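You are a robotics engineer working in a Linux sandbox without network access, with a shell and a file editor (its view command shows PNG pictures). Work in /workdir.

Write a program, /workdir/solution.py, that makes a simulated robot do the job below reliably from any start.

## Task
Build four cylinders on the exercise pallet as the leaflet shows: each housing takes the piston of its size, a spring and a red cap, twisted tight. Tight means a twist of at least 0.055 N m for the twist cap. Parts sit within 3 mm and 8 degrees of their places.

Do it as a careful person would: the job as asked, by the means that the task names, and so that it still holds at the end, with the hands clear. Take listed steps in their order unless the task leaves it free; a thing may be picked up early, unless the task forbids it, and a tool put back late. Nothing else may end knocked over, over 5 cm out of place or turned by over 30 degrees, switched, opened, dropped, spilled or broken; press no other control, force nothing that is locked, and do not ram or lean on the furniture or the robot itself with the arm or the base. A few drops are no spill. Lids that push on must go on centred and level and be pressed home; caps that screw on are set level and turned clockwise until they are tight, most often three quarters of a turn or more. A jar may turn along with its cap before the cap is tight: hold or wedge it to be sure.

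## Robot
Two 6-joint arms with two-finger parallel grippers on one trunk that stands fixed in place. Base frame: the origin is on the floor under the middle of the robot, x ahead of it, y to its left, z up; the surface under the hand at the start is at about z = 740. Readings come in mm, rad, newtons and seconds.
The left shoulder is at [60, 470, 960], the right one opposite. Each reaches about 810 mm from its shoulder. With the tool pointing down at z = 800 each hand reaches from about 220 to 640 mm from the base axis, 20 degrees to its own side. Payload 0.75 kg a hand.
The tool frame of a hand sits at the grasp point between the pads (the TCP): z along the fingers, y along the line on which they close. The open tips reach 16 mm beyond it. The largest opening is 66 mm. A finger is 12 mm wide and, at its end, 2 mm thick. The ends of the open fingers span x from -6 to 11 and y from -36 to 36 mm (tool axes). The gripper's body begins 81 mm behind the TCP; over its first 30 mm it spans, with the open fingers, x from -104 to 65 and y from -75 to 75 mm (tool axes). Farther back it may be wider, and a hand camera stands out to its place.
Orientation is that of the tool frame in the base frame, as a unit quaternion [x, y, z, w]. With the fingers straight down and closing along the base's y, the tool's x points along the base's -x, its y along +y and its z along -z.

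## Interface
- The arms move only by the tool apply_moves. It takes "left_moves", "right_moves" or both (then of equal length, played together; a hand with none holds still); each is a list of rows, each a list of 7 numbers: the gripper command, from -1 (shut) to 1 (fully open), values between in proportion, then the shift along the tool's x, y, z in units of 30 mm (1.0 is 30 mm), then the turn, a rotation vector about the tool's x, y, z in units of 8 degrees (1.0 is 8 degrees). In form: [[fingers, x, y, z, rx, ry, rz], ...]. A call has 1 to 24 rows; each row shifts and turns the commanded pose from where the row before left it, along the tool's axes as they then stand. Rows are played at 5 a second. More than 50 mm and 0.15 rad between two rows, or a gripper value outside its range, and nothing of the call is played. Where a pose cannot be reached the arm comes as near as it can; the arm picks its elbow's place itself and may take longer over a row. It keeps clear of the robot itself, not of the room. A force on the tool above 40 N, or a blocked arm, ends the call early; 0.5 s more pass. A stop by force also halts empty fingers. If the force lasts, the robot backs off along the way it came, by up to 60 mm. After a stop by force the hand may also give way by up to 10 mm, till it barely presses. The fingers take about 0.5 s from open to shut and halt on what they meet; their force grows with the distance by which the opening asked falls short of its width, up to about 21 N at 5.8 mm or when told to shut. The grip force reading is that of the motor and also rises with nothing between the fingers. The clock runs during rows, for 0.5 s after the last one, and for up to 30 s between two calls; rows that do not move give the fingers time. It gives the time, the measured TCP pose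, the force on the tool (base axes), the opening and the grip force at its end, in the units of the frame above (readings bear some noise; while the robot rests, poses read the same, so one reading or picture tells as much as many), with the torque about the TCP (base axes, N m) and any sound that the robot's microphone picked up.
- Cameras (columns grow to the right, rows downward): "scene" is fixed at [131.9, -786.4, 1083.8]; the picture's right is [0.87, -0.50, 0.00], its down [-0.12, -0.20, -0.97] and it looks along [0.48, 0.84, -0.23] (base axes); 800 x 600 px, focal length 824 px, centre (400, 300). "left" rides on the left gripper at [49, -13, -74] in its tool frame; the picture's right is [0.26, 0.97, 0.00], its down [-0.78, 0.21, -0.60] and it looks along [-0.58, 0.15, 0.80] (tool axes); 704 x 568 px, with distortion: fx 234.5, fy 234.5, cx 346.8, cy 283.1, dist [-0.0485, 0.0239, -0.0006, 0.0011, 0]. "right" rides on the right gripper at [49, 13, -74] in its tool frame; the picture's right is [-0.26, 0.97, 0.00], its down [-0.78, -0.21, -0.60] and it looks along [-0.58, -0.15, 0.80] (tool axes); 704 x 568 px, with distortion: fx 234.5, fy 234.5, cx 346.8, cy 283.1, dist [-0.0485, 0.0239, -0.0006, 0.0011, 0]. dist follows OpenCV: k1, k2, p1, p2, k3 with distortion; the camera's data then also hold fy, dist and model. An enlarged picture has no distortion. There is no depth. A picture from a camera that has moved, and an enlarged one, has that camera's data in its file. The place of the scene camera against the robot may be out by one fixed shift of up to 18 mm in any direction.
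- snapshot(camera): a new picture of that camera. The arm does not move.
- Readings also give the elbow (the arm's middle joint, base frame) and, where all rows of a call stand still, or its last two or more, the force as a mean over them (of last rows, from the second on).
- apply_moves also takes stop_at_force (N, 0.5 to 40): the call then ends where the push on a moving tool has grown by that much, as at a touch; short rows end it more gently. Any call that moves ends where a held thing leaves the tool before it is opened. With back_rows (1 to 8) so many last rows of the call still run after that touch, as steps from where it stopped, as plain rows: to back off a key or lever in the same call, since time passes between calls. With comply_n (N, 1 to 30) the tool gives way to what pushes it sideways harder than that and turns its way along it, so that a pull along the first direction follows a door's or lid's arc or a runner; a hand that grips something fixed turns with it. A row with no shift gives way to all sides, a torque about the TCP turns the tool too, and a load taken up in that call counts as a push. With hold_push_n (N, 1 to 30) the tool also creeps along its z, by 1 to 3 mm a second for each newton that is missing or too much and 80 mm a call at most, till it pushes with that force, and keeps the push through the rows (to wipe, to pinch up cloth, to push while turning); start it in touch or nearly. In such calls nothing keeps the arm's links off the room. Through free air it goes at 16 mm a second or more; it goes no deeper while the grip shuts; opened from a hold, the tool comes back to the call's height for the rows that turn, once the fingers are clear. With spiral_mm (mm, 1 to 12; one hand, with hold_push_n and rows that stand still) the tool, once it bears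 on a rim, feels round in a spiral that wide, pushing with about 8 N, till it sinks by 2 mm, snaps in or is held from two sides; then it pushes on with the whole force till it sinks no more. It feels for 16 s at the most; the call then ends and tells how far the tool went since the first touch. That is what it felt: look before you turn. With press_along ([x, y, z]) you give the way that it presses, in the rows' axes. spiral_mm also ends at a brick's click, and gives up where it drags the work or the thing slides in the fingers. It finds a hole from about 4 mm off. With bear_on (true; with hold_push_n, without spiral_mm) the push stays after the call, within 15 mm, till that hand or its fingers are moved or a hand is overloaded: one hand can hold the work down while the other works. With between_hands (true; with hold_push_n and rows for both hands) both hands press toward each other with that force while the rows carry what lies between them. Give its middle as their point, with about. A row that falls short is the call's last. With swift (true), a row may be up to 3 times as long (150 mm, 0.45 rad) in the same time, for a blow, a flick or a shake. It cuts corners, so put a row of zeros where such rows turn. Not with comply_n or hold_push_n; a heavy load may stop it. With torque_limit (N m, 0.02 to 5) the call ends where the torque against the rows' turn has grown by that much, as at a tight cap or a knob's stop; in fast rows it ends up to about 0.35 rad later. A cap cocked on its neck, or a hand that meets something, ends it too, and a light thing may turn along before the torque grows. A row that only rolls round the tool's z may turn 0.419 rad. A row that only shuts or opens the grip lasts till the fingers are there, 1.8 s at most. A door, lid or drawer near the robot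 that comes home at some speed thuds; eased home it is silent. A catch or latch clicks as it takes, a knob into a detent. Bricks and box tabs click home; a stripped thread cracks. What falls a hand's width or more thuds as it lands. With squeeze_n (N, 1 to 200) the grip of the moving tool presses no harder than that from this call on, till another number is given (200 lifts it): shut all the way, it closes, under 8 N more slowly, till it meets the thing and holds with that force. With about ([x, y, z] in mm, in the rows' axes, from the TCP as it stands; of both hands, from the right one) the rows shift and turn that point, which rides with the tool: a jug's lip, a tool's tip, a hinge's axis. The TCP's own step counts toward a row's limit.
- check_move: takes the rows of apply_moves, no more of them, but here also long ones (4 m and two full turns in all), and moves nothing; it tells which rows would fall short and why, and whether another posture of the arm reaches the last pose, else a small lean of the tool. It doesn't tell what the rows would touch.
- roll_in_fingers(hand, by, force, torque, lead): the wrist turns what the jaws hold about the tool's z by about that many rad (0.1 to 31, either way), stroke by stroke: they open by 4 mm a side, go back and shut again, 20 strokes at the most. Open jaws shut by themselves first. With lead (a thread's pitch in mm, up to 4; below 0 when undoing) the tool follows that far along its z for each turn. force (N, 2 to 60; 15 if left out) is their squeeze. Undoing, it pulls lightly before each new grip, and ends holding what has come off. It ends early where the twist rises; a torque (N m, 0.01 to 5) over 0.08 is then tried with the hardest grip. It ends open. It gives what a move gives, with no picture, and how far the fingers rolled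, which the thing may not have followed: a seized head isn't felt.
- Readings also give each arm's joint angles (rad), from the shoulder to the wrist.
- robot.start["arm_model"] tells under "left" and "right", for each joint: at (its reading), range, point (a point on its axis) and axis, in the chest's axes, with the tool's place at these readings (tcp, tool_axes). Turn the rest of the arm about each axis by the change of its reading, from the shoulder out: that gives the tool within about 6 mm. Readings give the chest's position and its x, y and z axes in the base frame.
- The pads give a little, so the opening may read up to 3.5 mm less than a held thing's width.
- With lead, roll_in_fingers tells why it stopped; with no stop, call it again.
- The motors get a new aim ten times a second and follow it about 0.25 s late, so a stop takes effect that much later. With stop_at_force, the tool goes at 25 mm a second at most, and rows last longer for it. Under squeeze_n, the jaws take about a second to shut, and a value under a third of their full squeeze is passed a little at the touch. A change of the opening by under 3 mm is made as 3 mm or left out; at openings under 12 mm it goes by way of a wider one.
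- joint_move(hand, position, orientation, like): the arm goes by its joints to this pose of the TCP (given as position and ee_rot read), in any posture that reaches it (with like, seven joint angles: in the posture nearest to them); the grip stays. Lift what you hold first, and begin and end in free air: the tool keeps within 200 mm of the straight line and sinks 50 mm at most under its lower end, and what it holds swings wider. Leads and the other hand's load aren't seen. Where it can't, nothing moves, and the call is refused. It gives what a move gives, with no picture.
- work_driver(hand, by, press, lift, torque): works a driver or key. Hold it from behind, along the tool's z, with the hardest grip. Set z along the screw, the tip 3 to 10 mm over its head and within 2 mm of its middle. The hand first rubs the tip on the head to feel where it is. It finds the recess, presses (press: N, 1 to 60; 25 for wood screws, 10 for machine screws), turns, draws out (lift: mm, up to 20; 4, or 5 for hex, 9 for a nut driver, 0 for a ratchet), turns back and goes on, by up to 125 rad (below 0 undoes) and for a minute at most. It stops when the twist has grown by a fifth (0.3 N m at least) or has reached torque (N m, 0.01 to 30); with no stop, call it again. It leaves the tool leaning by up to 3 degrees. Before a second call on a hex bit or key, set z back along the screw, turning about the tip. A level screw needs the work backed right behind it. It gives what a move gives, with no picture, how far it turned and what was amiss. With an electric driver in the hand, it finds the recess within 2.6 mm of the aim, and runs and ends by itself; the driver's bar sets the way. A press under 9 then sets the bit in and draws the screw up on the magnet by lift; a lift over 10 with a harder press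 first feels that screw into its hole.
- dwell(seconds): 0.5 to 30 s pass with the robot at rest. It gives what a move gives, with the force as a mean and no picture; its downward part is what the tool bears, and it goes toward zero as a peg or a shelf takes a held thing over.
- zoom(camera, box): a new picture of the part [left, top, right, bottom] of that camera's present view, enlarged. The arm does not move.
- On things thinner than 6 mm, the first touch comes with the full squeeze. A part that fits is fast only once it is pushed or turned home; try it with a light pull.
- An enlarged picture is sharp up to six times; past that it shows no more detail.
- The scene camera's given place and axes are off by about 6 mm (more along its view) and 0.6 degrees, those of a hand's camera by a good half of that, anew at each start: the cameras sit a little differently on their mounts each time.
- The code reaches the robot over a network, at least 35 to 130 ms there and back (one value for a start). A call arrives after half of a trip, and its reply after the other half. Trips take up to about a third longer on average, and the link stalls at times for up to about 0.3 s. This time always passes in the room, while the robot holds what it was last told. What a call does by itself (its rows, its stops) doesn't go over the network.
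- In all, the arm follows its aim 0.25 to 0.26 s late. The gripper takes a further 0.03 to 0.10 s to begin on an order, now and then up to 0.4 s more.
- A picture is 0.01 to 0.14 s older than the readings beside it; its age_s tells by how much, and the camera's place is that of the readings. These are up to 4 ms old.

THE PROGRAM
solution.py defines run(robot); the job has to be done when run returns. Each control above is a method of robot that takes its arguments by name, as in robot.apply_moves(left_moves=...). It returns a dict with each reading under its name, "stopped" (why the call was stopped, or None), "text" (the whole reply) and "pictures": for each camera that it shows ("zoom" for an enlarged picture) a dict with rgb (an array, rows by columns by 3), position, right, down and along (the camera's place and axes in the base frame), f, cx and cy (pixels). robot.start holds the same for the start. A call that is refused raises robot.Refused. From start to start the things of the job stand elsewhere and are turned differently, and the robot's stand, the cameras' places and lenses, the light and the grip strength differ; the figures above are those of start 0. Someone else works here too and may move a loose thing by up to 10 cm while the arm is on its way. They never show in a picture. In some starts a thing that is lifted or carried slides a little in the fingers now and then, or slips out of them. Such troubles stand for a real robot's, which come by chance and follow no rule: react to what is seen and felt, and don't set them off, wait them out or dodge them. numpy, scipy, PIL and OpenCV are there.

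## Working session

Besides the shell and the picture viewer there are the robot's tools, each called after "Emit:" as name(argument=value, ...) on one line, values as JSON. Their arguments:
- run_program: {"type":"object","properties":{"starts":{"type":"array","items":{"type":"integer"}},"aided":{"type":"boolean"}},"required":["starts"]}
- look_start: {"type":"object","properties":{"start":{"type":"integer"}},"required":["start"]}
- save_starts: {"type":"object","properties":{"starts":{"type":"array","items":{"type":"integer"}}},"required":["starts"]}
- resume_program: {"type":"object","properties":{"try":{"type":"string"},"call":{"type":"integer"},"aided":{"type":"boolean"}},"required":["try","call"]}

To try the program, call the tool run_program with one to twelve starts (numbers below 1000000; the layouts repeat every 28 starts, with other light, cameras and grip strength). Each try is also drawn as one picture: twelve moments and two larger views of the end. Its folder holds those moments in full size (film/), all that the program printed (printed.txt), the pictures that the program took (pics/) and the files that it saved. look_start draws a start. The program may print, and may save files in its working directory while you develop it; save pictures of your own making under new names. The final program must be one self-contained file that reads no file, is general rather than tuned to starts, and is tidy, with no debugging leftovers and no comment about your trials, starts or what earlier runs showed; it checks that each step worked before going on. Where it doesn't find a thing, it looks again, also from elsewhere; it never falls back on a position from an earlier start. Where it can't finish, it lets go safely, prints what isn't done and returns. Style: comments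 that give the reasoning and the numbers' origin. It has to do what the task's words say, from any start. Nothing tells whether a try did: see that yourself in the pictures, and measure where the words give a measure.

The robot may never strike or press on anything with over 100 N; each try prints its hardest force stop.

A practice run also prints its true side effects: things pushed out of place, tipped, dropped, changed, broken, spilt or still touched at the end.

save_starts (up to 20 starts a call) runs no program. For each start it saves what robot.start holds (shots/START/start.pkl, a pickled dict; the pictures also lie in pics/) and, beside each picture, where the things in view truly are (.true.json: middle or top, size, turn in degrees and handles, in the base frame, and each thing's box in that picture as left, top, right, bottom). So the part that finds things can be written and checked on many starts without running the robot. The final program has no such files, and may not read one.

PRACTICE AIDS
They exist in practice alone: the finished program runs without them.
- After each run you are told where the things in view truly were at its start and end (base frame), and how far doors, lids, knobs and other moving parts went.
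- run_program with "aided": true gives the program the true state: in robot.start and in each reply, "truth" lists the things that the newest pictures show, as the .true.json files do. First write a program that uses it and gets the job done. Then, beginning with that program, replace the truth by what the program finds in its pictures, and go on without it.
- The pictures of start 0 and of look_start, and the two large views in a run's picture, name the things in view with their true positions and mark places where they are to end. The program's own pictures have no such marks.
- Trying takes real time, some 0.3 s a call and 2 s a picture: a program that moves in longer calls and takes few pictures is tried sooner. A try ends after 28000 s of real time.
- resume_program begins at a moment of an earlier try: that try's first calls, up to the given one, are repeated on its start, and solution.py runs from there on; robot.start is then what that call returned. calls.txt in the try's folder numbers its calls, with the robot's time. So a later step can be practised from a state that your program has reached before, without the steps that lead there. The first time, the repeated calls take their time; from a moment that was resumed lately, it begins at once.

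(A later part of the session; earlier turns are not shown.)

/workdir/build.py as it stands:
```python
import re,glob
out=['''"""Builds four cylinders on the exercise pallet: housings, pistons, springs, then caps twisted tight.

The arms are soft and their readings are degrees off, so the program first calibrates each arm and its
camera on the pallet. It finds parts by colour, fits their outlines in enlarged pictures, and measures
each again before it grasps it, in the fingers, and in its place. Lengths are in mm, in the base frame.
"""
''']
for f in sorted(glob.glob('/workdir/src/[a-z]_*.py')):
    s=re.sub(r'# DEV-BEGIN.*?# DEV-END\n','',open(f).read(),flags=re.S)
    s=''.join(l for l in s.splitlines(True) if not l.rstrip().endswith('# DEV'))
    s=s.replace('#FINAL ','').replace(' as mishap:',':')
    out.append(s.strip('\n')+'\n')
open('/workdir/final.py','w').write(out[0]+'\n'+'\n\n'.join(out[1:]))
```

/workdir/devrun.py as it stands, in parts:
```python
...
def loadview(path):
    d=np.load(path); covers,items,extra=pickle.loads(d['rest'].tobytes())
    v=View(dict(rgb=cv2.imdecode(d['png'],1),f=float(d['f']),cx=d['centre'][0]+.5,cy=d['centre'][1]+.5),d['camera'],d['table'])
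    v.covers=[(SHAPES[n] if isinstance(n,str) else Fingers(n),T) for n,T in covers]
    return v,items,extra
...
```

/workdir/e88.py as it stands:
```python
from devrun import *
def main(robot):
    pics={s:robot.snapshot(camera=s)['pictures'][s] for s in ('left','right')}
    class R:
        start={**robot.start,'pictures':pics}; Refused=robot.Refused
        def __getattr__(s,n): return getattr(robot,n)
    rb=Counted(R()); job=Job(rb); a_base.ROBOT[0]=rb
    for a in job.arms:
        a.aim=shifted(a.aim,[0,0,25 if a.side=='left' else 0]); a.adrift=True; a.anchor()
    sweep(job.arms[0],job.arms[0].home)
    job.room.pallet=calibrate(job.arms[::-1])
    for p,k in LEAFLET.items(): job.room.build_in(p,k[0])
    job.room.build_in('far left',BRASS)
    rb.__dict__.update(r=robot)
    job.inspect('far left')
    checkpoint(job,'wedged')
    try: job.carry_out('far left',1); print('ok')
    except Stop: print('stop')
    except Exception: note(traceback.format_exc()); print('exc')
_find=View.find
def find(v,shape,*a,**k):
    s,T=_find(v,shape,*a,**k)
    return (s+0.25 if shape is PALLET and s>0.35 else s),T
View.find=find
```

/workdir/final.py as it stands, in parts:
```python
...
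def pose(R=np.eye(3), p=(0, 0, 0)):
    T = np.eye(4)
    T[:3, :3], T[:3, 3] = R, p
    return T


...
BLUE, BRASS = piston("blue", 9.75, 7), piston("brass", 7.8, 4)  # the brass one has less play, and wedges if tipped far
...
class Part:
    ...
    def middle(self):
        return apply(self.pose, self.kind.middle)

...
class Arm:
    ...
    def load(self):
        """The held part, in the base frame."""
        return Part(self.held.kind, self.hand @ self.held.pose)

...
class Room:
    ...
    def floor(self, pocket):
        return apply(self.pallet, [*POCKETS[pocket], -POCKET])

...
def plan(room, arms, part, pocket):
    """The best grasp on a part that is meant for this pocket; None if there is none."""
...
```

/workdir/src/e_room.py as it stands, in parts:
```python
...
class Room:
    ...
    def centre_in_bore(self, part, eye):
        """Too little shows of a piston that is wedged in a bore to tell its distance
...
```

```bash
cd /workdir && cp sol_087.py solution.py; cut -c1-190 runs/090_start501/log.txt | tail -n +19 | tail -70
```

```text
#41 ===== wedged t 455 real 98
#42     housing 0.71 [-0.2 -0.7  1. ] n 399
#43  seated? brass piston False 0.37 [ 3.2 -2.7  6.2] tilt 0.00
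#43   travel left [562.   78.2 860.8] lift 0 rows 2 q [-0.7  0.9  0.8  0.   1.1  0. ]
#45     housing 0.71 [-0.1 -0.9  0.8] n 399
#46  seated? brass piston False 0.38 [ 3.3 -2.5  6.2] tilt 0.00
#47  astray 0.61 [ 0.1 -0.3  9. ] tilt 17.58
#47  centred [-0.6  0.1  9.9]
#47  grasp left cost 7.76 lean 22.42 pitch 40.00 way [ 0.6 -0.2 -1. ] span 8.50 open 24.50
#47   travel left [565.4  76.  857.7] lift 0 rows 2 q [-0.7  0.9  0.9 -0.   1.   0.1]
#49   watch brass piston 0.59 moved [ 0.4 -0.2  0.1] tilt 17.78 low 796.58
#52     home [-0.2 -0.2 -0.1]
#53   watch brass piston 0.59 moved [-2.3  1.1  1.9] tilt 18.88 low 798.79
#54   shut miss [-0.3  0.4  0.2] w 7.50
#55   travel left [559.2  73.9 856.7] lift 0 rows 7 q [-0.7  0.7  1.3  0.1  0.5 -0. ]
#57   held 0.62 slid [-0.5  0.  -0. ] swung 1.33 pitch 40.47 w 7.50 y -0.20
#58     housing 0.68 [-0.7 -0.5  0.8] n 319
#60     home [ 1.2 -0.5  1.1]
#60     lower [-1.6 -1.  27.2] push 0.00
#61     lower [-1.9 -0.7 25.6] push 0.39
#62     lower [-1.3  0.6 23.4] push 0.20
#63     lower [ 0.5  0.8 23.2] push 2.04
#64     lower [ 2.4  0.5 22.8] push 1.88
#65     lower [ 2.6  0.4 22.6] push 3.68
#66     lower [ 1.6  0.2 16.8] push -0.07
#67     lower [ 2.5  0.6 16. ] push 1.05
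#68     lower [ 2.4  0.4 14.6] push 1.11
#69   held 0.39 slid [0. 0. 0.] swung 0.00 pitch 40.47 w 7.50 y -0.20
#69   down [ 2.4  0.4 14.6] spare 4.44 tilt [ 3.8 -0.2]
#72     housing 0.69 [-1.6  0.3  0.7] n 387
#73  seated? brass piston True 0.56 [-0.2 -0.  -0.3] tilt 0.00
```

```bash
cd /workdir && cat > t119.py <<'EOF'
from devrun import *
job=load('090_start501/ck_wedged.pkl') if 0 else None
import e88
class U(Un):
    def find_class(s,m,n):
        try: return super().find_class(m,n)
        except Exception: return type('X',(),{})
job=U(open('runs/089_start501/ck_wedged.pkl','rb')).load(); room=job.room; room.built['far left'].pop(); f=room.floor('far left')
for p in sorted(glob.glob('runs/089_start501/x*astray.npz')):
    v,items,extra=loadview(p); part=Part(BRASS,items[0][1]); before=part.pose[:3,3]-f
    room.centre_in_bore(part,v.eye); room.loose=[part]; g=plan(room,job.arms,part,'far left')
    print(before.round(1),(part.pose[:3,3]-f).round(1),'middle',part.middle.round(1),g and round(g.cost,1))
EOF
python3 t119.py && python3 build.py && python3 unused.py && diff sol_087.py final.py
```

```text
[ 8.3 -5.8  0.6] [-0.8 -0.4 11.4] middle [576.5  65.6 812. ] 3.8
[10.  -6.2 -0.5] [-0.5  0.1 11.8] middle [576.6  66.  812.5] 2.6
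[-0.1  0.3 10.2] [-0.4  0.5 10.7] middle [577.3  65.9 811. ] 6.4
unused def run
unused local hides {'eye'}
max line 135 0
[]
889a890,899
>     def centre_in_bore(self, part, eye):
>         """Too little shows of a piston that is wedged in a bore to tell its distance
>         from the eye. It is slid along the line of sight till its disc is on the bore's axis."""
>         line = unit(apply(part.pose, UP * part.kind.shape.height) - eye)
>         for pocket in POCKETS if part.kind in ROD_ENDS and not part.lies else ():
>             off = apply(part.pose, 2 * UP) - self.floor(pocket)
>             slide = -line * (off[:2] @ line[:2]) / (line[:2] @ line[:2] + 1e-6)
>             if norm(slide) < 20 and norm((off + slide)[:2]) < 4 and 0 < (off + slide)[2] < part.kind.mouth:
>                 part.pose = shifted(part.pose, slide)
> 
1319a1330,1338
> def rod_end_grips(part):
>     """The same for a piston that is wedged deep in its bore. The fingertips' lower
>     corners are on its axis, as far down the rod as the housing's rim allows."""
>     wedged = part.kind in ROD_ENDS and part.lowest > PLATE - 10 and not part.lies
>     for length, az, lean in itertools.product(range(3, 10) if wedged else (), range(0, 360, 10), range(20, 51, 5)):
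>         R, corner = leaning(az * DEG, lean * DEG), apply(part.pose, UP * (part.kind.shape.height - length))
>         yield 60 - 4 * length, pose(R, corner - 5.05 * R[:, 0]), part.kind.width
> 
> 
1347c1366
<                               *overturning_grips(part), *high_grips(part)):
---
>                               *overturning_grips(part), *high_grips(part), *rod_end_grips(part)):
1601a1621
>         self.room.centre_in_bore(part, view.eye)
1796a1817
>             room.centre_in_bore(room.loose[-1], view.eye)
```

```bash
cd /workdir && cp final.py solution.py && cp final.py sol_091.py && cp -r src src_bak_091 && python3 -c "import solution" && ls runs | grep -E "start(505|506|512|513|515|516|517|519|521|522|529|530)$"
```

```text
(no output)
```

Emit:
run_program(starts=[505,506,512,513,515,516,517,519,521,522,529,530])

```text
start 505: the program ran to its end; ended at 1040 s after 677 calls; force stops 0; side effects: none; picture: runs/091_start505/film.png
truly, at the start (base frame, mm): narrow housing middle [635.0, 418.0, 760.0], turned 81.0 degrees; narrow piston middle [485.0, 358.0, 760.0], turned 154.0 degrees; piston spring middle [504.0, -177.0, 756.0], turned -130.0 degrees; wide housing middle [483.0, 230.0, 760.0], turned -176.0 degrees; wide piston middle [677.0, 251.0, 755.0], turned 124.0 degrees; piston spring middle [553.0, -329.0, 756.0], turned -79.0 degrees; wide housing middle [542.0, 342.0, 760.0], turned -61.0 degrees; wide piston middle [612.0, 284.0, 760.0], turned -90.0 degrees; piston spring middle [498.0, -277.0, 756.0], turned 136.0 degrees; wide housing middle [629.0, 190.0, 760.0], turned 35.0 degrees; wide piston middle [454.0, 440.0, 755.0], turned -48.0 degrees; piston spring middle [483.0, -233.0, 756.0], turned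 -29.0 degrees; twist cap middle [602.0, -132.0, 762.0], turned -88.0 degrees; twist cap middle [604.0, -201.0, 762.0], turned -63.0 degrees; twist cap middle [606.0, -271.0, 762.0], turned -38.0 degrees; twist cap middle [608.0, -340.0, 762.0], turned -13.0 degrees
truly, at the end (base frame, mm): narrow housing middle [576.0, 68.0, 801.0], turned 23.0 degrees; narrow piston middle [576.0, 68.0, 804.0], turned -96.0 degrees; wide housing middle [576.0, 2.0, 801.0], turned -75.0 degrees; wide piston middle [465.0, 70.0, 804.0], turned 59.0 degrees; wide housing middle [465.0, 2.0, 801.0], turned -104.0 degrees; wide piston middle [576.0, 1.0, 804.0], turned 162.0 degrees; wide housing middle [465.0, 70.0, 801.0], turned 4.0 degrees; wide piston middle [465.0, 3.0, 804.0], turned -120.0 degrees; twist cap middle [576.0, 2.0, 814.0], turned -157.0 degrees; twist cap middle [576.0, 68.0, 814.0], turned -76.0 degrees; twist cap middle [465.0, 70.0, 814.0], turned -45.0 degrees; twist cap middle [465.0, 2.0, 814.0], turned -32.0 degrees; hose plug middle [498.0, -422.0, 746.0], turned -90.0 degrees; hose plug middle [498.0, -458.0, 746.0], turned 90.0 degrees; housing board middle [565.0, 300.0, 744.0], turned -90.0 degrees; cap board middle [563.0, -236.0, 753.0], turned -88.0 degrees
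The far left cylinder is built; its cap took 0.120 N m.
The far right cylinder is built; its cap took 0.151 N m.
The near left cylinder is built; its cap took 0.084 N m.
The near right cylinder is built; its cap took 0.086 N m.

start 506: the program ran to its end; ended at 1145 s after 753 calls; force stops 0; side effects: none; picture: runs/091_start506/film.png
truly, at the start (base frame, mm): narrow housing middle [467.0, 232.0, 760.0], turned -71.0 degrees; narrow piston middle [621.0, 329.0, 760.0], turned 71.0 degrees; piston spring middle [646.0, -358.0, 756.0], turned -17.0 degrees; wide housing middle [645.0, 200.0, 760.0], turned 97.0 degrees; wide piston middle [453.0, 423.0, 755.0], turned -127.0 degrees; piston spring middle [476.0, -188.0, 756.0], turned -70.0 degrees; wide housing middle [452.0, 307.0, 757.0], turned 48.0 degrees; wide piston middle [589.0, 133.0, 747.0], turned 16.0 degrees; piston spring middle [495.0, -289.0, 756.0], turned -100.0 degrees; wide housing middle [671.0, 272.0, 759.0], turned -4.0 degrees; wide piston middle [621.0, 276.0, 760.0], turned -168.0 degrees; twist cap middle [599.0, -134.0, 762.0], turned -91.0 degrees; twist cap middle [598.0, -204.0, 762.0], turned -66.0 degrees; twist cap middle [597.0, -274.0, 762.0], turned -41.0 degrees; twist cap middle [595.0, -343.0, 762.0], turned -16.0 degrees; exercise pallet middle [520.0, 35.0, 772.0], turned -90.0 degrees
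truly, at the end (base frame, mm): narrow housing middle [576.0, 68.0, 801.0], turned 50.0 degrees; narrow piston middle [577.0, 67.0, 804.0], turned 59.0 degrees; piston spring middle [467.0, 1.0, 804.0], turned 10.0 degrees; wide housing middle [576.0, 0.0, 801.0], turned 79.0 degrees; wide piston middle [466.0, 1.0, 804.0], turned 166.0 degrees; wide housing middle [466.0, 69.0, 801.0], turned 169.0 degrees; wide housing middle [465.0, 2.0, 801.0], turned -57.0 degrees; wide piston middle [466.0, 69.0, 804.0], turned 173.0 degrees; twist cap middle [576.0, 68.0, 814.0], turned -90.0 degrees; twist cap middle [576.0, 0.0, 814.0], turned -45.0 degrees; twist cap middle [466.0, 69.0, 814.0], turned -81.0 degrees; twist cap middle [465.0, 2.0, 814.0], turned -34.0 degrees; hose plug middle [498.0, -422.0, 746.0], turned -90.0 degrees; hose plug middle [498.0, -458.0, 746.0], turned 90.0 degrees; hose plug middle [498.0, -487.0, 746.0], turned -90.0 degrees; hose plug middle [498.0, 492.0, 746.0], turned 90.0 degrees
The far left cylinder is built; its cap took 0.081 N m.
The far right cylinder is built; its cap took 0.071 N m.
The near left cylinder is built; its cap took 0.097 N m.
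The near right cylinder is built; its cap took 0.137 N m.

start 512: the program ran to its end; ended at 1102 s after 718 calls; force stops 0; side effects: none; picture: runs/091_start512/film.png
truly, at the start (base frame, mm): narrow housing middle [585.0, 333.0, 760.0], turned 167.0 degrees; narrow piston middle [689.0, 360.0, 746.0], turned -80.0 degrees; piston spring middle [478.0, -383.0, 748.0], turned -130.0 degrees; wide housing middle [476.0, 242.0, 760.0], turned 32.0 degrees; wide piston middle [571.0, 401.0, 760.0], turned -169.0 degrees; piston spring middle [504.0, -195.0, 756.0], turned 150.0 degrees; wide housing middle [624.0, 436.0, 760.0], turned 168.0 degrees; wide piston middle [469.0, 307.0, 760.0], turned -62.0 degrees; piston spring middle [411.0, -263.0, 748.0], turned -122.0 degrees; wide housing middle [673.0, 197.0, 758.0], turned -105.0 degrees; wide piston middle [542.0, 227.0, 760.0], turned -80.0 degrees; piston spring middle [498.0, -320.0, 756.0], turned -49.0 degrees; twist cap middle [610.0, -126.0, 762.0], turned -90.0 degrees; twist cap middle [610.0, -195.0, 762.0], turned -65.0 degrees; twist cap middle [610.0, -265.0, 762.0], turned -40.0 degrees; twist cap middle [610.0, -335.0, 762.0], turned -15.0 degrees
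truly, at the end (base frame, mm): narrow housing middle [576.0, 68.0, 801.0], turned 109.0 degrees; narrow piston middle [576.0, 68.0, 804.0], turned 125.0 degrees; wide housing middle [577.0, 1.0, 801.0], turned 134.0 degrees; wide piston middle [465.0, 2.0, 804.0], turned 168.0 degrees; wide housing middle [465.0, 1.0, 801.0], turned -168.0 degrees; twist cap middle [576.0, 68.0, 814.0], turned -69.0 degrees; twist cap middle [577.0, 1.0, 814.0], turned -135.0 degrees; hose plug middle [498.0, -422.0, 746.0], turned -90.0 degrees; hose plug middle [498.0, -458.0, 746.0], turned 90.0 degrees; hose plug middle [498.0, 492.0, 746.0], turned 90.0 degrees; hose plug middle [498.0, -487.0, 746.0], turned -90.0 degrees; housing board middle [565.0, 300.0, 744.0], turned -90.0 degrees; hose plug middle [498.0, 528.0, 746.0], turned -90.0 degrees; cap board middle [568.0, -232.0, 753.0], turned -91.0 degrees; hose plug middle [498.0, 557.0, 746.0], turned 90.0 degrees; air hose middle [601.0, -440.0, 743.0]
The far left cylinder is built; its cap took 0.086 N m.
The far right cylinder is built; its cap took 0.068 N m.
The near left cylinder is built; its cap took 0.078 N m.
The near right cylinder is built; its cap took 0.135 N m.

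start 513: the program ran to its end; ended at 1186 s after 766 calls; force stops 0; side effects: none; picture: runs/091_start513/film.png
truly, at the start (base frame, mm): narrow housing middle [586.0, 373.0, 760.0], turned 52.0 degrees; narrow piston middle [487.0, 235.0, 760.0], turned 50.0 degrees; piston spring middle [524.0, -181.0, 756.0], turned 20.0 degrees; wide housing middle [484.0, 331.0, 760.0], turned -166.0 degrees; wide piston middle [604.0, 178.0, 760.0], turned -130.0 degrees; piston spring middle [665.0, -371.0, 756.0], turned 16.0 degrees; wide housing middle [671.0, 418.0, 759.0], turned -155.0 degrees; wide piston middle [432.0, 404.0, 747.0], turned -142.0 degrees; piston spring middle [509.0, -257.0, 756.0], turned -159.0 degrees; wide housing middle [585.0, 238.0, 760.0], turned 154.0 degrees; wide piston middle [525.0, 195.0, 760.0], turned -90.0 degrees; piston spring middle [443.0, -241.0, 748.0], turned -64.0 degrees; twist cap middle [626.0, -135.0, 762.0], turned -92.0 degrees; twist cap middle [623.0, -205.0, 762.0], turned -67.0 degrees; twist cap middle [620.0, -274.0, 762.0], turned -42.0 degrees; twist cap middle [618.0, -344.0, 762.0], turned -17.0 degrees
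truly, at the end (base frame, mm): narrow housing middle [576.0, 67.0, 801.0], turned -27.0 degrees; narrow piston middle [576.0, 67.0, 804.0], turned 77.0 degrees; wide housing middle [576.0, 0.0, 801.0], turned -65.0 degrees; wide piston middle [466.0, 69.0, 804.0], turned -172.0 degrees; wide housing middle [465.0, 0.0, 801.0], turned 139.0 degrees; wide housing middle [465.0, 69.0, 801.0], turned 121.0 degrees; twist cap middle [576.0, 67.0, 814.0], turned -135.0 degrees; twist cap middle [576.0, 0.0, 814.0], turned -143.0 degrees; twist cap middle [465.0, 69.0, 814.0], turned -50.0 degrees; hose plug middle [498.0, -422.0, 746.0], turned -90.0 degrees; hose plug middle [498.0, -458.0, 746.0], turned 90.0 degrees; hose plug middle [498.0, 492.0, 746.0], turned 90.0 degrees; housing board middle [565.0, 300.0, 744.0], turned -90.0 degrees; cap board middle [579.0, -237.0, 753.0], turned -92.0 degrees; hose plug middle [498.0, 528.0, 746.0], turned -90.0 degrees; hose plug middle [498.0, 557.0, 746.0], turned 90.0 degrees
The far left cylinder is built; its cap took 0.148 N m.
The far right cylinder is built; its cap took 0.124 N m.
The near left cylinder is built; its cap took 0.107 N m.
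The near right cylinder is built; its cap took 0.188 N m.

start 515: the program ran to its end; ended at 1107 s after 715 calls; force stops 0; side effects: none; picture: runs/091_start515/film.png
truly, at the start (base frame, mm): narrow housing middle [676.0, 430.0, 758.0], turned 180.0 degrees; narrow piston middle [438.0, 276.0, 746.0], turned 123.0 degrees; piston spring middle [540.0, -290.0, 756.0], turned 137.0 degrees; wide housing middle [460.0, 219.0, 759.0], turned 76.0 degrees; wide piston middle [627.0, 186.0, 760.0], turned 122.0 degrees; piston spring middle [535.0, -229.0, 756.0], turned 6.0 degrees; wide housing middle [634.0, 365.0, 760.0], turned 84.0 degrees; wide piston middle [524.0, 284.0, 760.0], turned 151.0 degrees; piston spring middle [416.0, -288.0, 748.0], turned -61.0 degrees; wide housing middle [623.0, 276.0, 760.0], turned -3.0 degrees; wide piston middle [524.0, 326.0, 760.0], turned 113.0 degrees; piston spring middle [478.0, -207.0, 756.0], turned 24.0 degrees; twist cap middle [610.0, -126.0, 762.0], turned -90.0 degrees; twist cap middle [610.0, -195.0, 762.0], turned -65.0 degrees; twist cap middle [610.0, -265.0, 762.0], turned -40.0 degrees; twist cap middle [610.0, -334.0, 762.0], turned -15.0 degrees
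truly, at the end (base frame, mm): narrow housing middle [576.0, 68.0, 801.0], turned 138.0 degrees; narrow piston middle [576.0, 68.0, 804.0], turned 85.0 degrees; wide housing middle [576.0, 1.0, 801.0], turned -158.0 degrees; wide piston middle [465.0, 69.0, 804.0], turned 103.0 degrees; wide housing middle [465.0, 1.0, 801.0], turned 39.0 degrees; wide piston middle [577.0, 1.0, 804.0], turned 48.0 degrees; wide housing middle [465.0, 70.0, 801.0], turned -38.0 degrees; wide piston middle [465.0, 2.0, 804.0], turned 92.0 degrees; twist cap middle [576.0, 68.0, 814.0], turned -82.0 degrees; twist cap middle [576.0, 1.0, 814.0], turned -132.0 degrees; twist cap middle [465.0, 70.0, 814.0], turned -78.0 degrees; twist cap middle [465.0, 1.0, 814.0], turned -35.0 degrees; hose plug middle [498.0, -422.0, 746.0], turned -90.0 degrees; hose plug middle [498.0, -458.0, 746.0], turned 90.0 degrees; hose plug middle [498.0, -487.0, 746.0], turned -90.0 degrees; housing board middle [565.0, 300.0, 744.0], turned -90.0 degrees
The far left cylinder is built; its cap took 0.119 N m.
The far right cylinder is built; its cap took 0.153 N m.
The near left cylinder is built; its cap took 0.138 N m.
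The near right cylinder is built; its cap took 0.164 N m.

start 516: the program ran to its end; ended at 1193 s after 745 calls; force stops 0; side effects: none; picture: runs/091_start516/film.png
truly, at the start (base frame, mm): narrow housing middle [471.0, 285.0, 760.0], turned 147.0 degrees; narrow piston middle [677.0, 161.0, 746.0], turned 117.0 degrees; piston spring middle [670.0, -173.0, 756.0], turned -35.0 degrees; wide housing middle [638.0, 411.0, 760.0], turned 146.0 degrees; wide piston middle [477.0, 227.0, 760.0], turned 90.0 degrees; piston spring middle [562.0, -393.0, 747.0], turned 1.0 degrees; wide housing middle [544.0, 395.0, 760.0], turned -60.0 degrees; wide piston middle [470.0, 377.0, 760.0], turned -80.0 degrees; piston spring middle [456.0, -226.0, 748.0], turned -31.0 degrees; wide housing middle [579.0, 259.0, 760.0], turned 131.0 degrees; wide piston middle [623.0, 315.0, 760.0], turned -92.0 degrees; piston spring middle [530.0, -214.0, 756.0], turned -113.0 degrees; twist cap middle [617.0, -134.0, 762.0], turned -91.0 degrees; twist cap middle [615.0, -204.0, 762.0], turned -66.0 degrees; twist cap middle [614.0, -274.0, 762.0], turned -41.0 degrees; twist cap middle [612.0, -343.0, 762.0], turned -16.0 degrees
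truly, at the end (base frame, mm): narrow housing middle [576.0, 68.0, 801.0], turned -110.0 degrees; narrow piston middle [576.0, 68.0, 804.0], turned 151.0 degrees; wide housing middle [576.0, 1.0, 801.0], turned 46.0 degrees; wide housing middle [465.0, 1.0, 801.0], turned -109.0 degrees; wide housing middle [466.0, 69.0, 801.0], turned 111.0 degrees; wide piston middle [465.0, 1.0, 804.0], turned -138.0 degrees; twist cap middle [576.0, 68.0, 814.0], turned -124.0 degrees; twist cap middle [576.0, 1.0, 814.0], turned -65.0 degrees; twist cap middle [466.0, 69.0, 814.0], turned -38.0 degrees; twist cap middle [465.0, 1.0, 814.0], turned -44.0 degrees; hose plug middle [498.0, -422.0, 746.0], turned -90.0 degrees; hose plug middle [498.0, -458.0, 746.0], turned 90.0 degrees; hose plug middle [498.0, -487.0, 746.0], turned -90.0 degrees; housing board middle [559.0, 280.0, 744.0], turned -92.0 degrees; hose plug middle [498.0, 492.0, 746.0], turned 90.0 degrees; cap board middle [571.0, -237.0, 753.0], turned -91.0 degrees
The far left cylinder is built; its cap took 0.169 N m.
The far right cylinder is built; its cap took 0.076 N m.
The near left cylinder is built; its cap took 0.164 N m.
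The near right cylinder is built; its cap took 0.173 N m.

start 517: the program ran to its end; ended at 1130 s after 704 calls; force stops 0; side effects: none; picture: runs/091_start517/film.png
truly, at the start (base frame, mm): narrow housing middle [459.0, 402.0, 759.0], turned 164.0 degrees; narrow piston middle [548.0, 295.0, 760.0], turned 121.0 degrees; piston spring middle [544.0, -328.0, 756.0], turned -101.0 degrees; wide housing middle [470.0, 289.0, 760.0], turned 165.0 degrees; wide piston middle [522.0, 370.0, 760.0], turned -130.0 degrees; piston spring middle [663.0, -151.0, 756.0], turned -155.0 degrees; wide housing middle [617.0, 433.0, 760.0], turned 94.0 degrees; wide piston middle [511.0, 234.0, 760.0], turned -169.0 degrees; piston spring middle [470.0, -308.0, 756.0], turned -164.0 degrees; wide housing middle [593.0, 204.0, 760.0], turned 173.0 degrees; wide piston middle [434.0, 238.0, 747.0], turned 96.0 degrees; piston spring middle [470.0, -244.0, 756.0], turned 142.0 degrees; twist cap middle [610.0, -131.0, 762.0], turned -89.0 degrees; twist cap middle [611.0, -200.0, 762.0], turned -64.0 degrees; twist cap middle [612.0, -270.0, 762.0], turned -39.0 degrees; twist cap middle [613.0, -339.0, 762.0], turned -14.0 degrees
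truly, at the end (base frame, mm): narrow housing middle [575.0, 69.0, 801.0], turned 21.0 degrees; narrow piston middle [575.0, 69.0, 804.0], turned 122.0 degrees; wide housing middle [576.0, 1.0, 801.0], turned -79.0 degrees; wide piston middle [465.0, 2.0, 804.0], turned 160.0 degrees; wide housing middle [465.0, 1.0, 801.0], turned 38.0 degrees; wide housing middle [465.0, 69.0, 801.0], turned 152.0 degrees; twist cap middle [575.0, 69.0, 814.0], turned -69.0 degrees; twist cap middle [576.0, 1.0, 814.0], turned -72.0 degrees; twist cap middle [465.0, 69.0, 814.0], turned -33.0 degrees; twist cap middle [465.0, 1.0, 814.0], turned -31.0 degrees; hose plug middle [498.0, -422.0, 746.0], turned -90.0 degrees; hose plug middle [498.0, -458.0, 746.0], turned 90.0 degrees; hose plug middle [498.0, -487.0, 746.0], turned -90.0 degrees; housing board middle [565.0, 300.0, 744.0], turned -90.0 degrees; hose plug middle [498.0, 492.0, 746.0], turned 90.0 degrees; cap board middle [569.0, -234.0, 753.0], turned -89.0 degrees
The far left cylinder is built; its cap took 0.118 N m.
The far right cylinder is built; its cap took 0.109 N m.
The near left cylinder is built; its cap took 0.082 N m.
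The near right cylinder is built; its cap took 0.111 N m.

start 519: the program ran to its end; ended at 1402 s after 820 calls; force stops 0; side effects: none; picture: runs/091_start519/film.png
truly, at the start (base frame, mm): narrow housing middle [640.0, 268.0, 760.0], turned 87.0 degrees; narrow piston middle [553.0, 278.0, 760.0], turned -25.0 degrees; piston spring middle [463.0, -393.0, 747.0], turned 175.0 degrees; wide housing middle [460.0, 388.0, 759.0], turned 180.0 degrees; wide piston middle [434.0, 433.0, 747.0], turned 109.0 degrees; piston spring middle [552.0, -350.0, 756.0], turned 163.0 degrees; wide housing middle [608.0, 344.0, 760.0], turned 4.0 degrees; wide piston middle [551.0, 467.0, 747.0], turned 7.0 degrees; piston spring middle [466.0, -292.0, 756.0], turned -150.0 degrees; wide housing middle [533.0, 222.0, 760.0], turned 15.0 degrees; wide piston middle [482.0, 198.0, 760.0], turned 84.0 degrees; piston spring middle [519.0, -282.0, 756.0], turned -142.0 degrees; twist cap middle [604.0, -123.0, 762.0], turned -89.0 degrees; twist cap middle [605.0, -193.0, 762.0], turned -64.0 degrees; twist cap middle [606.0, -262.0, 762.0], turned -39.0 degrees; twist cap middle [608.0, -332.0, 762.0], turned -14.0 degrees
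truly, at the end (base frame, mm): narrow housing middle [576.0, 69.0, 801.0], turned 57.0 degrees; narrow piston middle [576.0, 69.0, 804.0], turned -83.0 degrees; wide housing middle [576.0, 2.0, 801.0], turned 24.0 degrees; wide piston middle [465.0, 71.0, 804.0], turned 70.0 degrees; wide housing middle [465.0, 2.0, 801.0], turned -54.0 degrees; wide piston middle [465.0, 3.0, 804.0], turned 71.0 degrees; wide housing middle [465.0, 70.0, 801.0], turned -23.0 degrees; wide piston middle [577.0, 1.0, 804.0], turned -10.0 degrees; twist cap middle [465.0, 70.0, 814.0], turned -124.0 degrees; twist cap middle [576.0, 2.0, 814.0], turned -146.0 degrees; twist cap middle [576.0, 69.0, 814.0], turned -35.0 degrees; twist cap middle [465.0, 2.0, 814.0], turned -36.0 degrees; hose plug middle [498.0, -422.0, 746.0], turned -90.0 degrees; hose plug middle [498.0, -458.0, 746.0], turned 90.0 degrees; hose plug middle [498.0, -487.0, 746.0], turned -90.0 degrees; hose plug middle [498.0, 492.0, 746.0], turned 90.0 degrees
The far left cylinder is built; its cap took 0.080 N m.
The far right cylinder is built; its cap took 0.081 N m.
The near left cylinder is built; its cap took 0.092 N m.
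The near right cylinder is built; its cap took 0.126 N m.

start 521: the program ran to its end; ended at 1237 s after 773 calls; force stops 0; side effects: none; picture: runs/091_start521/film.png
truly, at the start (base frame, mm): narrow housing middle [634.0, 345.0, 760.0], turned -45.0 degrees; narrow piston middle [482.0, 318.0, 760.0], turned -82.0 degrees; piston spring middle [481.0, -115.0, 756.0], turned 17.0 degrees; wide housing middle [664.0, 236.0, 760.0], turned -171.0 degrees; wide piston middle [525.0, 482.0, 760.0], turned -93.0 degrees; piston spring middle [680.0, -275.0, 747.0], turned -90.0 degrees; wide housing middle [637.0, 436.0, 760.0], turned -42.0 degrees; wide piston middle [593.0, 280.0, 760.0], turned -134.0 degrees; piston spring middle [497.0, -209.0, 756.0], turned 129.0 degrees; wide housing middle [453.0, 386.0, 758.0], turned 128.0 degrees; wide piston middle [474.0, 466.0, 760.0], turned 62.0 degrees; piston spring middle [445.0, -297.0, 747.0], turned 91.0 degrees; twist cap middle [610.0, -76.0, 762.0], turned -90.0 degrees; twist cap middle [610.0, -145.0, 762.0], turned -65.0 degrees; twist cap middle [610.0, -215.0, 762.0], turned -40.0 degrees; twist cap middle [610.0, -284.0, 762.0], turned -15.0 degrees
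truly, at the end (base frame, mm): narrow housing middle [575.0, 118.0, 801.0], turned -77.0 degrees; narrow piston middle [575.0, 118.0, 804.0], turned -61.0 degrees; wide housing middle [575.0, 50.0, 801.0], turned 172.0 degrees; wide piston middle [465.0, 51.0, 804.0], turned -132.0 degrees; wide housing middle [465.0, 50.0, 801.0], turned -80.0 degrees; wide housing middle [464.0, 118.0, 801.0], turned -124.0 degrees; wide piston middle [464.0, 118.0, 804.0], turned 31.0 degrees; twist cap middle [575.0, 118.0, 814.0], turned -88.0 degrees; twist cap middle [575.0, 50.0, 814.0], turned -63.0 degrees; twist cap middle [464.0, 118.0, 814.0], turned -129.0 degrees; twist cap middle [465.0, 50.0, 814.0], turned -13.0 degrees; hose plug middle [498.0, -372.0, 746.0], turned -90.0 degrees; hose plug middle [498.0, -408.0, 746.0], turned 90.0 degrees; hose plug middle [498.0, -437.0, 746.0], turned -90.0 degrees; housing board middle [565.0, 350.0, 744.0], turned -88.0 degrees; hose plug middle [498.0, 542.0, 746.0], turned 90.0 degrees
The far left cylinder is built; its cap took 0.108 N m.
The far right cylinder is built; its cap took 0.142 N m.
The near left cylinder is built; its cap took 0.115 N m.
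The near right cylinder is built; its cap took 0.105 N m.

start 522: the program ran to its end; ended at 955 s after 634 calls; force stops 0; side effects: none; picture: runs/091_start522/film.png
truly, at the start (base frame, mm): narrow housing middle [502.0, 360.0, 760.0], turned -46.0 degrees; narrow piston middle [594.0, 382.0, 760.0], turned 28.0 degrees; piston spring middle [472.0, -170.0, 756.0], turned 125.0 degrees; wide housing middle [477.0, 448.0, 759.0], turned -90.0 degrees; wide piston middle [517.0, 229.0, 760.0], turned 136.0 degrees; piston spring middle [527.0, -140.0, 756.0], turned 163.0 degrees; wide housing middle [570.0, 445.0, 759.0], turned -40.0 degrees; wide piston middle [646.0, 233.0, 760.0], turned 85.0 degrees; piston spring middle [502.0, -296.0, 756.0], turned 71.0 degrees; wide housing middle [456.0, 274.0, 758.0], turned -93.0 degrees; wide piston middle [613.0, 163.0, 760.0], turned 82.0 degrees; piston spring middle [499.0, -259.0, 756.0], turned 171.0 degrees; twist cap middle [612.0, -133.0, 762.0], turned -93.0 degrees; twist cap middle [608.0, -203.0, 762.0], turned -68.0 degrees; twist cap middle [604.0, -272.0, 762.0], turned -43.0 degrees; twist cap middle [601.0, -342.0, 762.0], turned -18.0 degrees
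truly, at the end (base frame, mm): narrow housing middle [576.0, 68.0, 801.0], turned -121.0 degrees; narrow piston middle [576.0, 68.0, 804.0], turned -36.0 degrees; wide housing middle [576.0, 1.0, 801.0], turned 127.0 degrees; wide piston middle [576.0, 2.0, 804.0], turned 36.0 degrees; wide housing middle [465.0, 1.0, 801.0], turned 167.0 degrees; wide piston middle [465.0, 2.0, 804.0], turned 39.0 degrees; wide housing middle [465.0, 70.0, 801.0], turned 22.0 degrees; twist cap middle [576.0, 68.0, 814.0], turned -110.0 degrees; twist cap middle [576.0, 1.0, 814.0], turned -81.0 degrees; twist cap middle [465.0, 70.0, 814.0], turned -98.0 degrees; twist cap middle [465.0, 1.0, 814.0], turned -41.0 degrees; hose plug middle [498.0, -422.0, 746.0], turned -90.0 degrees; hose plug middle [498.0, -458.0, 746.0], turned 90.0 degrees; hose plug middle [498.0, -487.0, 746.0], turned -90.0 degrees; housing board middle [565.0, 300.0, 744.0], turned -90.0 degrees; hose plug middle [498.0, 492.0, 746.0], turned 90.0 degrees
The far left cylinder is built; its cap took 0.177 N m.
The far right cylinder is built; its cap took 0.128 N m.
The near left cylinder is built; its cap took 0.121 N m.
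The near right cylinder is built; its cap took 0.084 N m.

start 529: the program ran to its end; ended at 1069 s after 711 calls; force stops 0; side effects: none; picture: runs/091_start529/film.png
truly, at the start (base frame, mm): narrow housing middle [523.0, 283.0, 760.0], turned 7.0 degrees; narrow piston middle [688.0, 176.0, 746.0], turned -89.0 degrees; piston spring middle [493.0, -126.0, 756.0], turned -25.0 degrees; wide housing middle [610.0, 195.0, 760.0], turned -50.0 degrees; wide piston middle [487.0, 336.0, 760.0], turned -61.0 degrees; piston spring middle [476.0, -367.0, 756.0], turned 32.0 degrees; wide housing middle [476.0, 415.0, 760.0], turned 81.0 degrees; wide piston middle [654.0, 357.0, 760.0], turned -85.0 degrees; piston spring middle [460.0, -237.0, 756.0], turned 49.0 degrees; wide housing middle [610.0, 265.0, 760.0], turned 30.0 degrees; wide piston middle [493.0, 194.0, 760.0], turned 73.0 degrees; piston spring middle [522.0, -218.0, 756.0], turned -160.0 degrees; twist cap middle [603.0, -133.0, 762.0], turned -92.0 degrees; twist cap middle [601.0, -202.0, 762.0], turned -67.0 degrees; twist cap middle [599.0, -272.0, 762.0], turned -42.0 degrees; twist cap middle [597.0, -341.0, 762.0], turned -17.0 degrees
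truly, at the end (base frame, mm): narrow housing middle [576.0, 68.0, 801.0], turned -52.0 degrees; narrow piston middle [577.0, 67.0, 804.0], turned 43.0 degrees; wide housing middle [576.0, 1.0, 801.0], turned -98.0 degrees; wide piston middle [465.0, 69.0, 804.0], turned -94.0 degrees; wide housing middle [465.0, 2.0, 801.0], turned -5.0 degrees; wide piston middle [465.0, 2.0, 804.0], turned -122.0 degrees; wide housing middle [465.0, 69.0, 801.0], turned -10.0 degrees; wide piston middle [576.0, 1.0, 804.0], turned 163.0 degrees; twist cap middle [576.0, 68.0, 814.0], turned -90.0 degrees; twist cap middle [576.0, 1.0, 814.0], turned -42.0 degrees; twist cap middle [465.0, 69.0, 814.0], turned -45.0 degrees; twist cap middle [465.0, 2.0, 814.0], turned -35.0 degrees; hose plug middle [498.0, -422.0, 746.0], turned -90.0 degrees; hose plug middle [498.0, -458.0, 746.0], turned 90.0 degrees; hose plug middle [498.0, -487.0, 746.0], turned -90.0 degrees; hose plug middle [498.0, 492.0, 746.0], turned 90.0 degrees
The far left cylinder is built; its cap took 0.099 N m.
The far right cylinder is built; its cap took 0.073 N m.
The near left cylinder is built; its cap took 0.114 N m.
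The near right cylinder is built; its cap took 0.205 N m.

start 530: the program ran to its end; ended at 1087 s after 719 calls; force stops 0; side effects: none; picture: runs/091_start530/film.png
truly, at the start (base frame, mm): narrow housing middle [600.0, 300.0, 760.0], turned -179.0 degrees; narrow piston middle [486.0, 313.0, 760.0], turned 21.0 degrees; piston spring middle [540.0, -155.0, 756.0], turned 30.0 degrees; wide housing middle [600.0, 168.0, 760.0], turned 167.0 degrees; wide piston middle [478.0, 186.0, 760.0], turned -10.0 degrees; piston spring middle [560.0, -365.0, 756.0], turned 165.0 degrees; wide housing middle [631.0, 399.0, 760.0], turned 124.0 degrees; wide piston middle [472.0, 395.0, 760.0], turned -10.0 degrees; piston spring middle [489.0, -248.0, 756.0], turned -163.0 degrees; wide housing middle [459.0, 251.0, 759.0], turned 5.0 degrees; wide piston middle [551.0, 247.0, 760.0], turned 45.0 degrees; piston spring middle [420.0, -209.0, 748.0], turned 55.0 degrees; twist cap middle [610.0, -126.0, 762.0], turned -90.0 degrees; twist cap middle [610.0, -195.0, 762.0], turned -65.0 degrees; twist cap middle [610.0, -265.0, 762.0], turned -40.0 degrees; twist cap middle [610.0, -334.0, 762.0], turned -15.0 degrees
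truly, at the end (base frame, mm): narrow housing middle [576.0, 68.0, 801.0], turned 101.0 degrees; narrow piston middle [576.0, 68.0, 804.0], turned 131.0 degrees; wide housing middle [576.0, 0.0, 801.0], turned 111.0 degrees; piston spring middle [464.0, 3.0, 804.0], turned -167.0 degrees; wide housing middle [465.0, 1.0, 801.0], turned 85.0 degrees; wide piston middle [465.0, 2.0, 804.0], turned -9.0 degrees; wide housing middle [466.0, 69.0, 801.0], turned 132.0 degrees; wide piston middle [465.0, 69.0, 804.0], turned 19.0 degrees; twist cap middle [576.0, 68.0, 814.0], turned -95.0 degrees; twist cap middle [576.0, 0.0, 814.0], turned -72.0 degrees; twist cap middle [466.0, 69.0, 814.0], turned -76.0 degrees; twist cap middle [465.0, 1.0, 814.0], turned -35.0 degrees; hose plug middle [498.0, -422.0, 746.0], turned -90.0 degrees; hose plug middle [498.0, -458.0, 746.0], turned 90.0 degrees; hose plug middle [498.0, -487.0, 746.0], turned -90.0 degrees; hose plug middle [498.0, 492.0, 746.0], turned 90.0 degrees
The far left cylinder is built; its cap took 0.130 N m.
The far right cylinder is built; its cap took 0.114 N m.
The near left cylinder is built; its cap took 0.073 N m.
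The near right cylinder is built; its cap took 0.146 N m.
```

```bash
cd /workdir && python3 - <<'EOF'
import cv2,numpy as np,glob,os
rows=[]
for d in sorted(glob.glob('runs/091_start*')):
    fs=sorted(glob.glob(d+'/pics/*zoom.png'),key=lambda f:int(os.path.basename(f).split('_')[0]))[-4:]
    ims=[]
    for f in fs:
        im=cv2.resize(cv2.imread(f),(200,161),interpolation=cv2.INTER_AREA); im=(255*(im/255.)**.75).astype(np.uint8); ims.append(im)
    r=np.hstack(ims); cv2.putText(r,d[-3:],(4,18),0,.6,(255,255,255),2); rows.append(r)
cv2.imwrite('v/last091.png',np.hstack([np.vstack(rows[:6]),np.full((161*6,8,3),255,np.uint8),np.vstack(rows[6:])]))
EOF
cmp solution.py sol_091.py && cmp solution.py runs/091_start530/solution.py && echo same
```

```text
same
```

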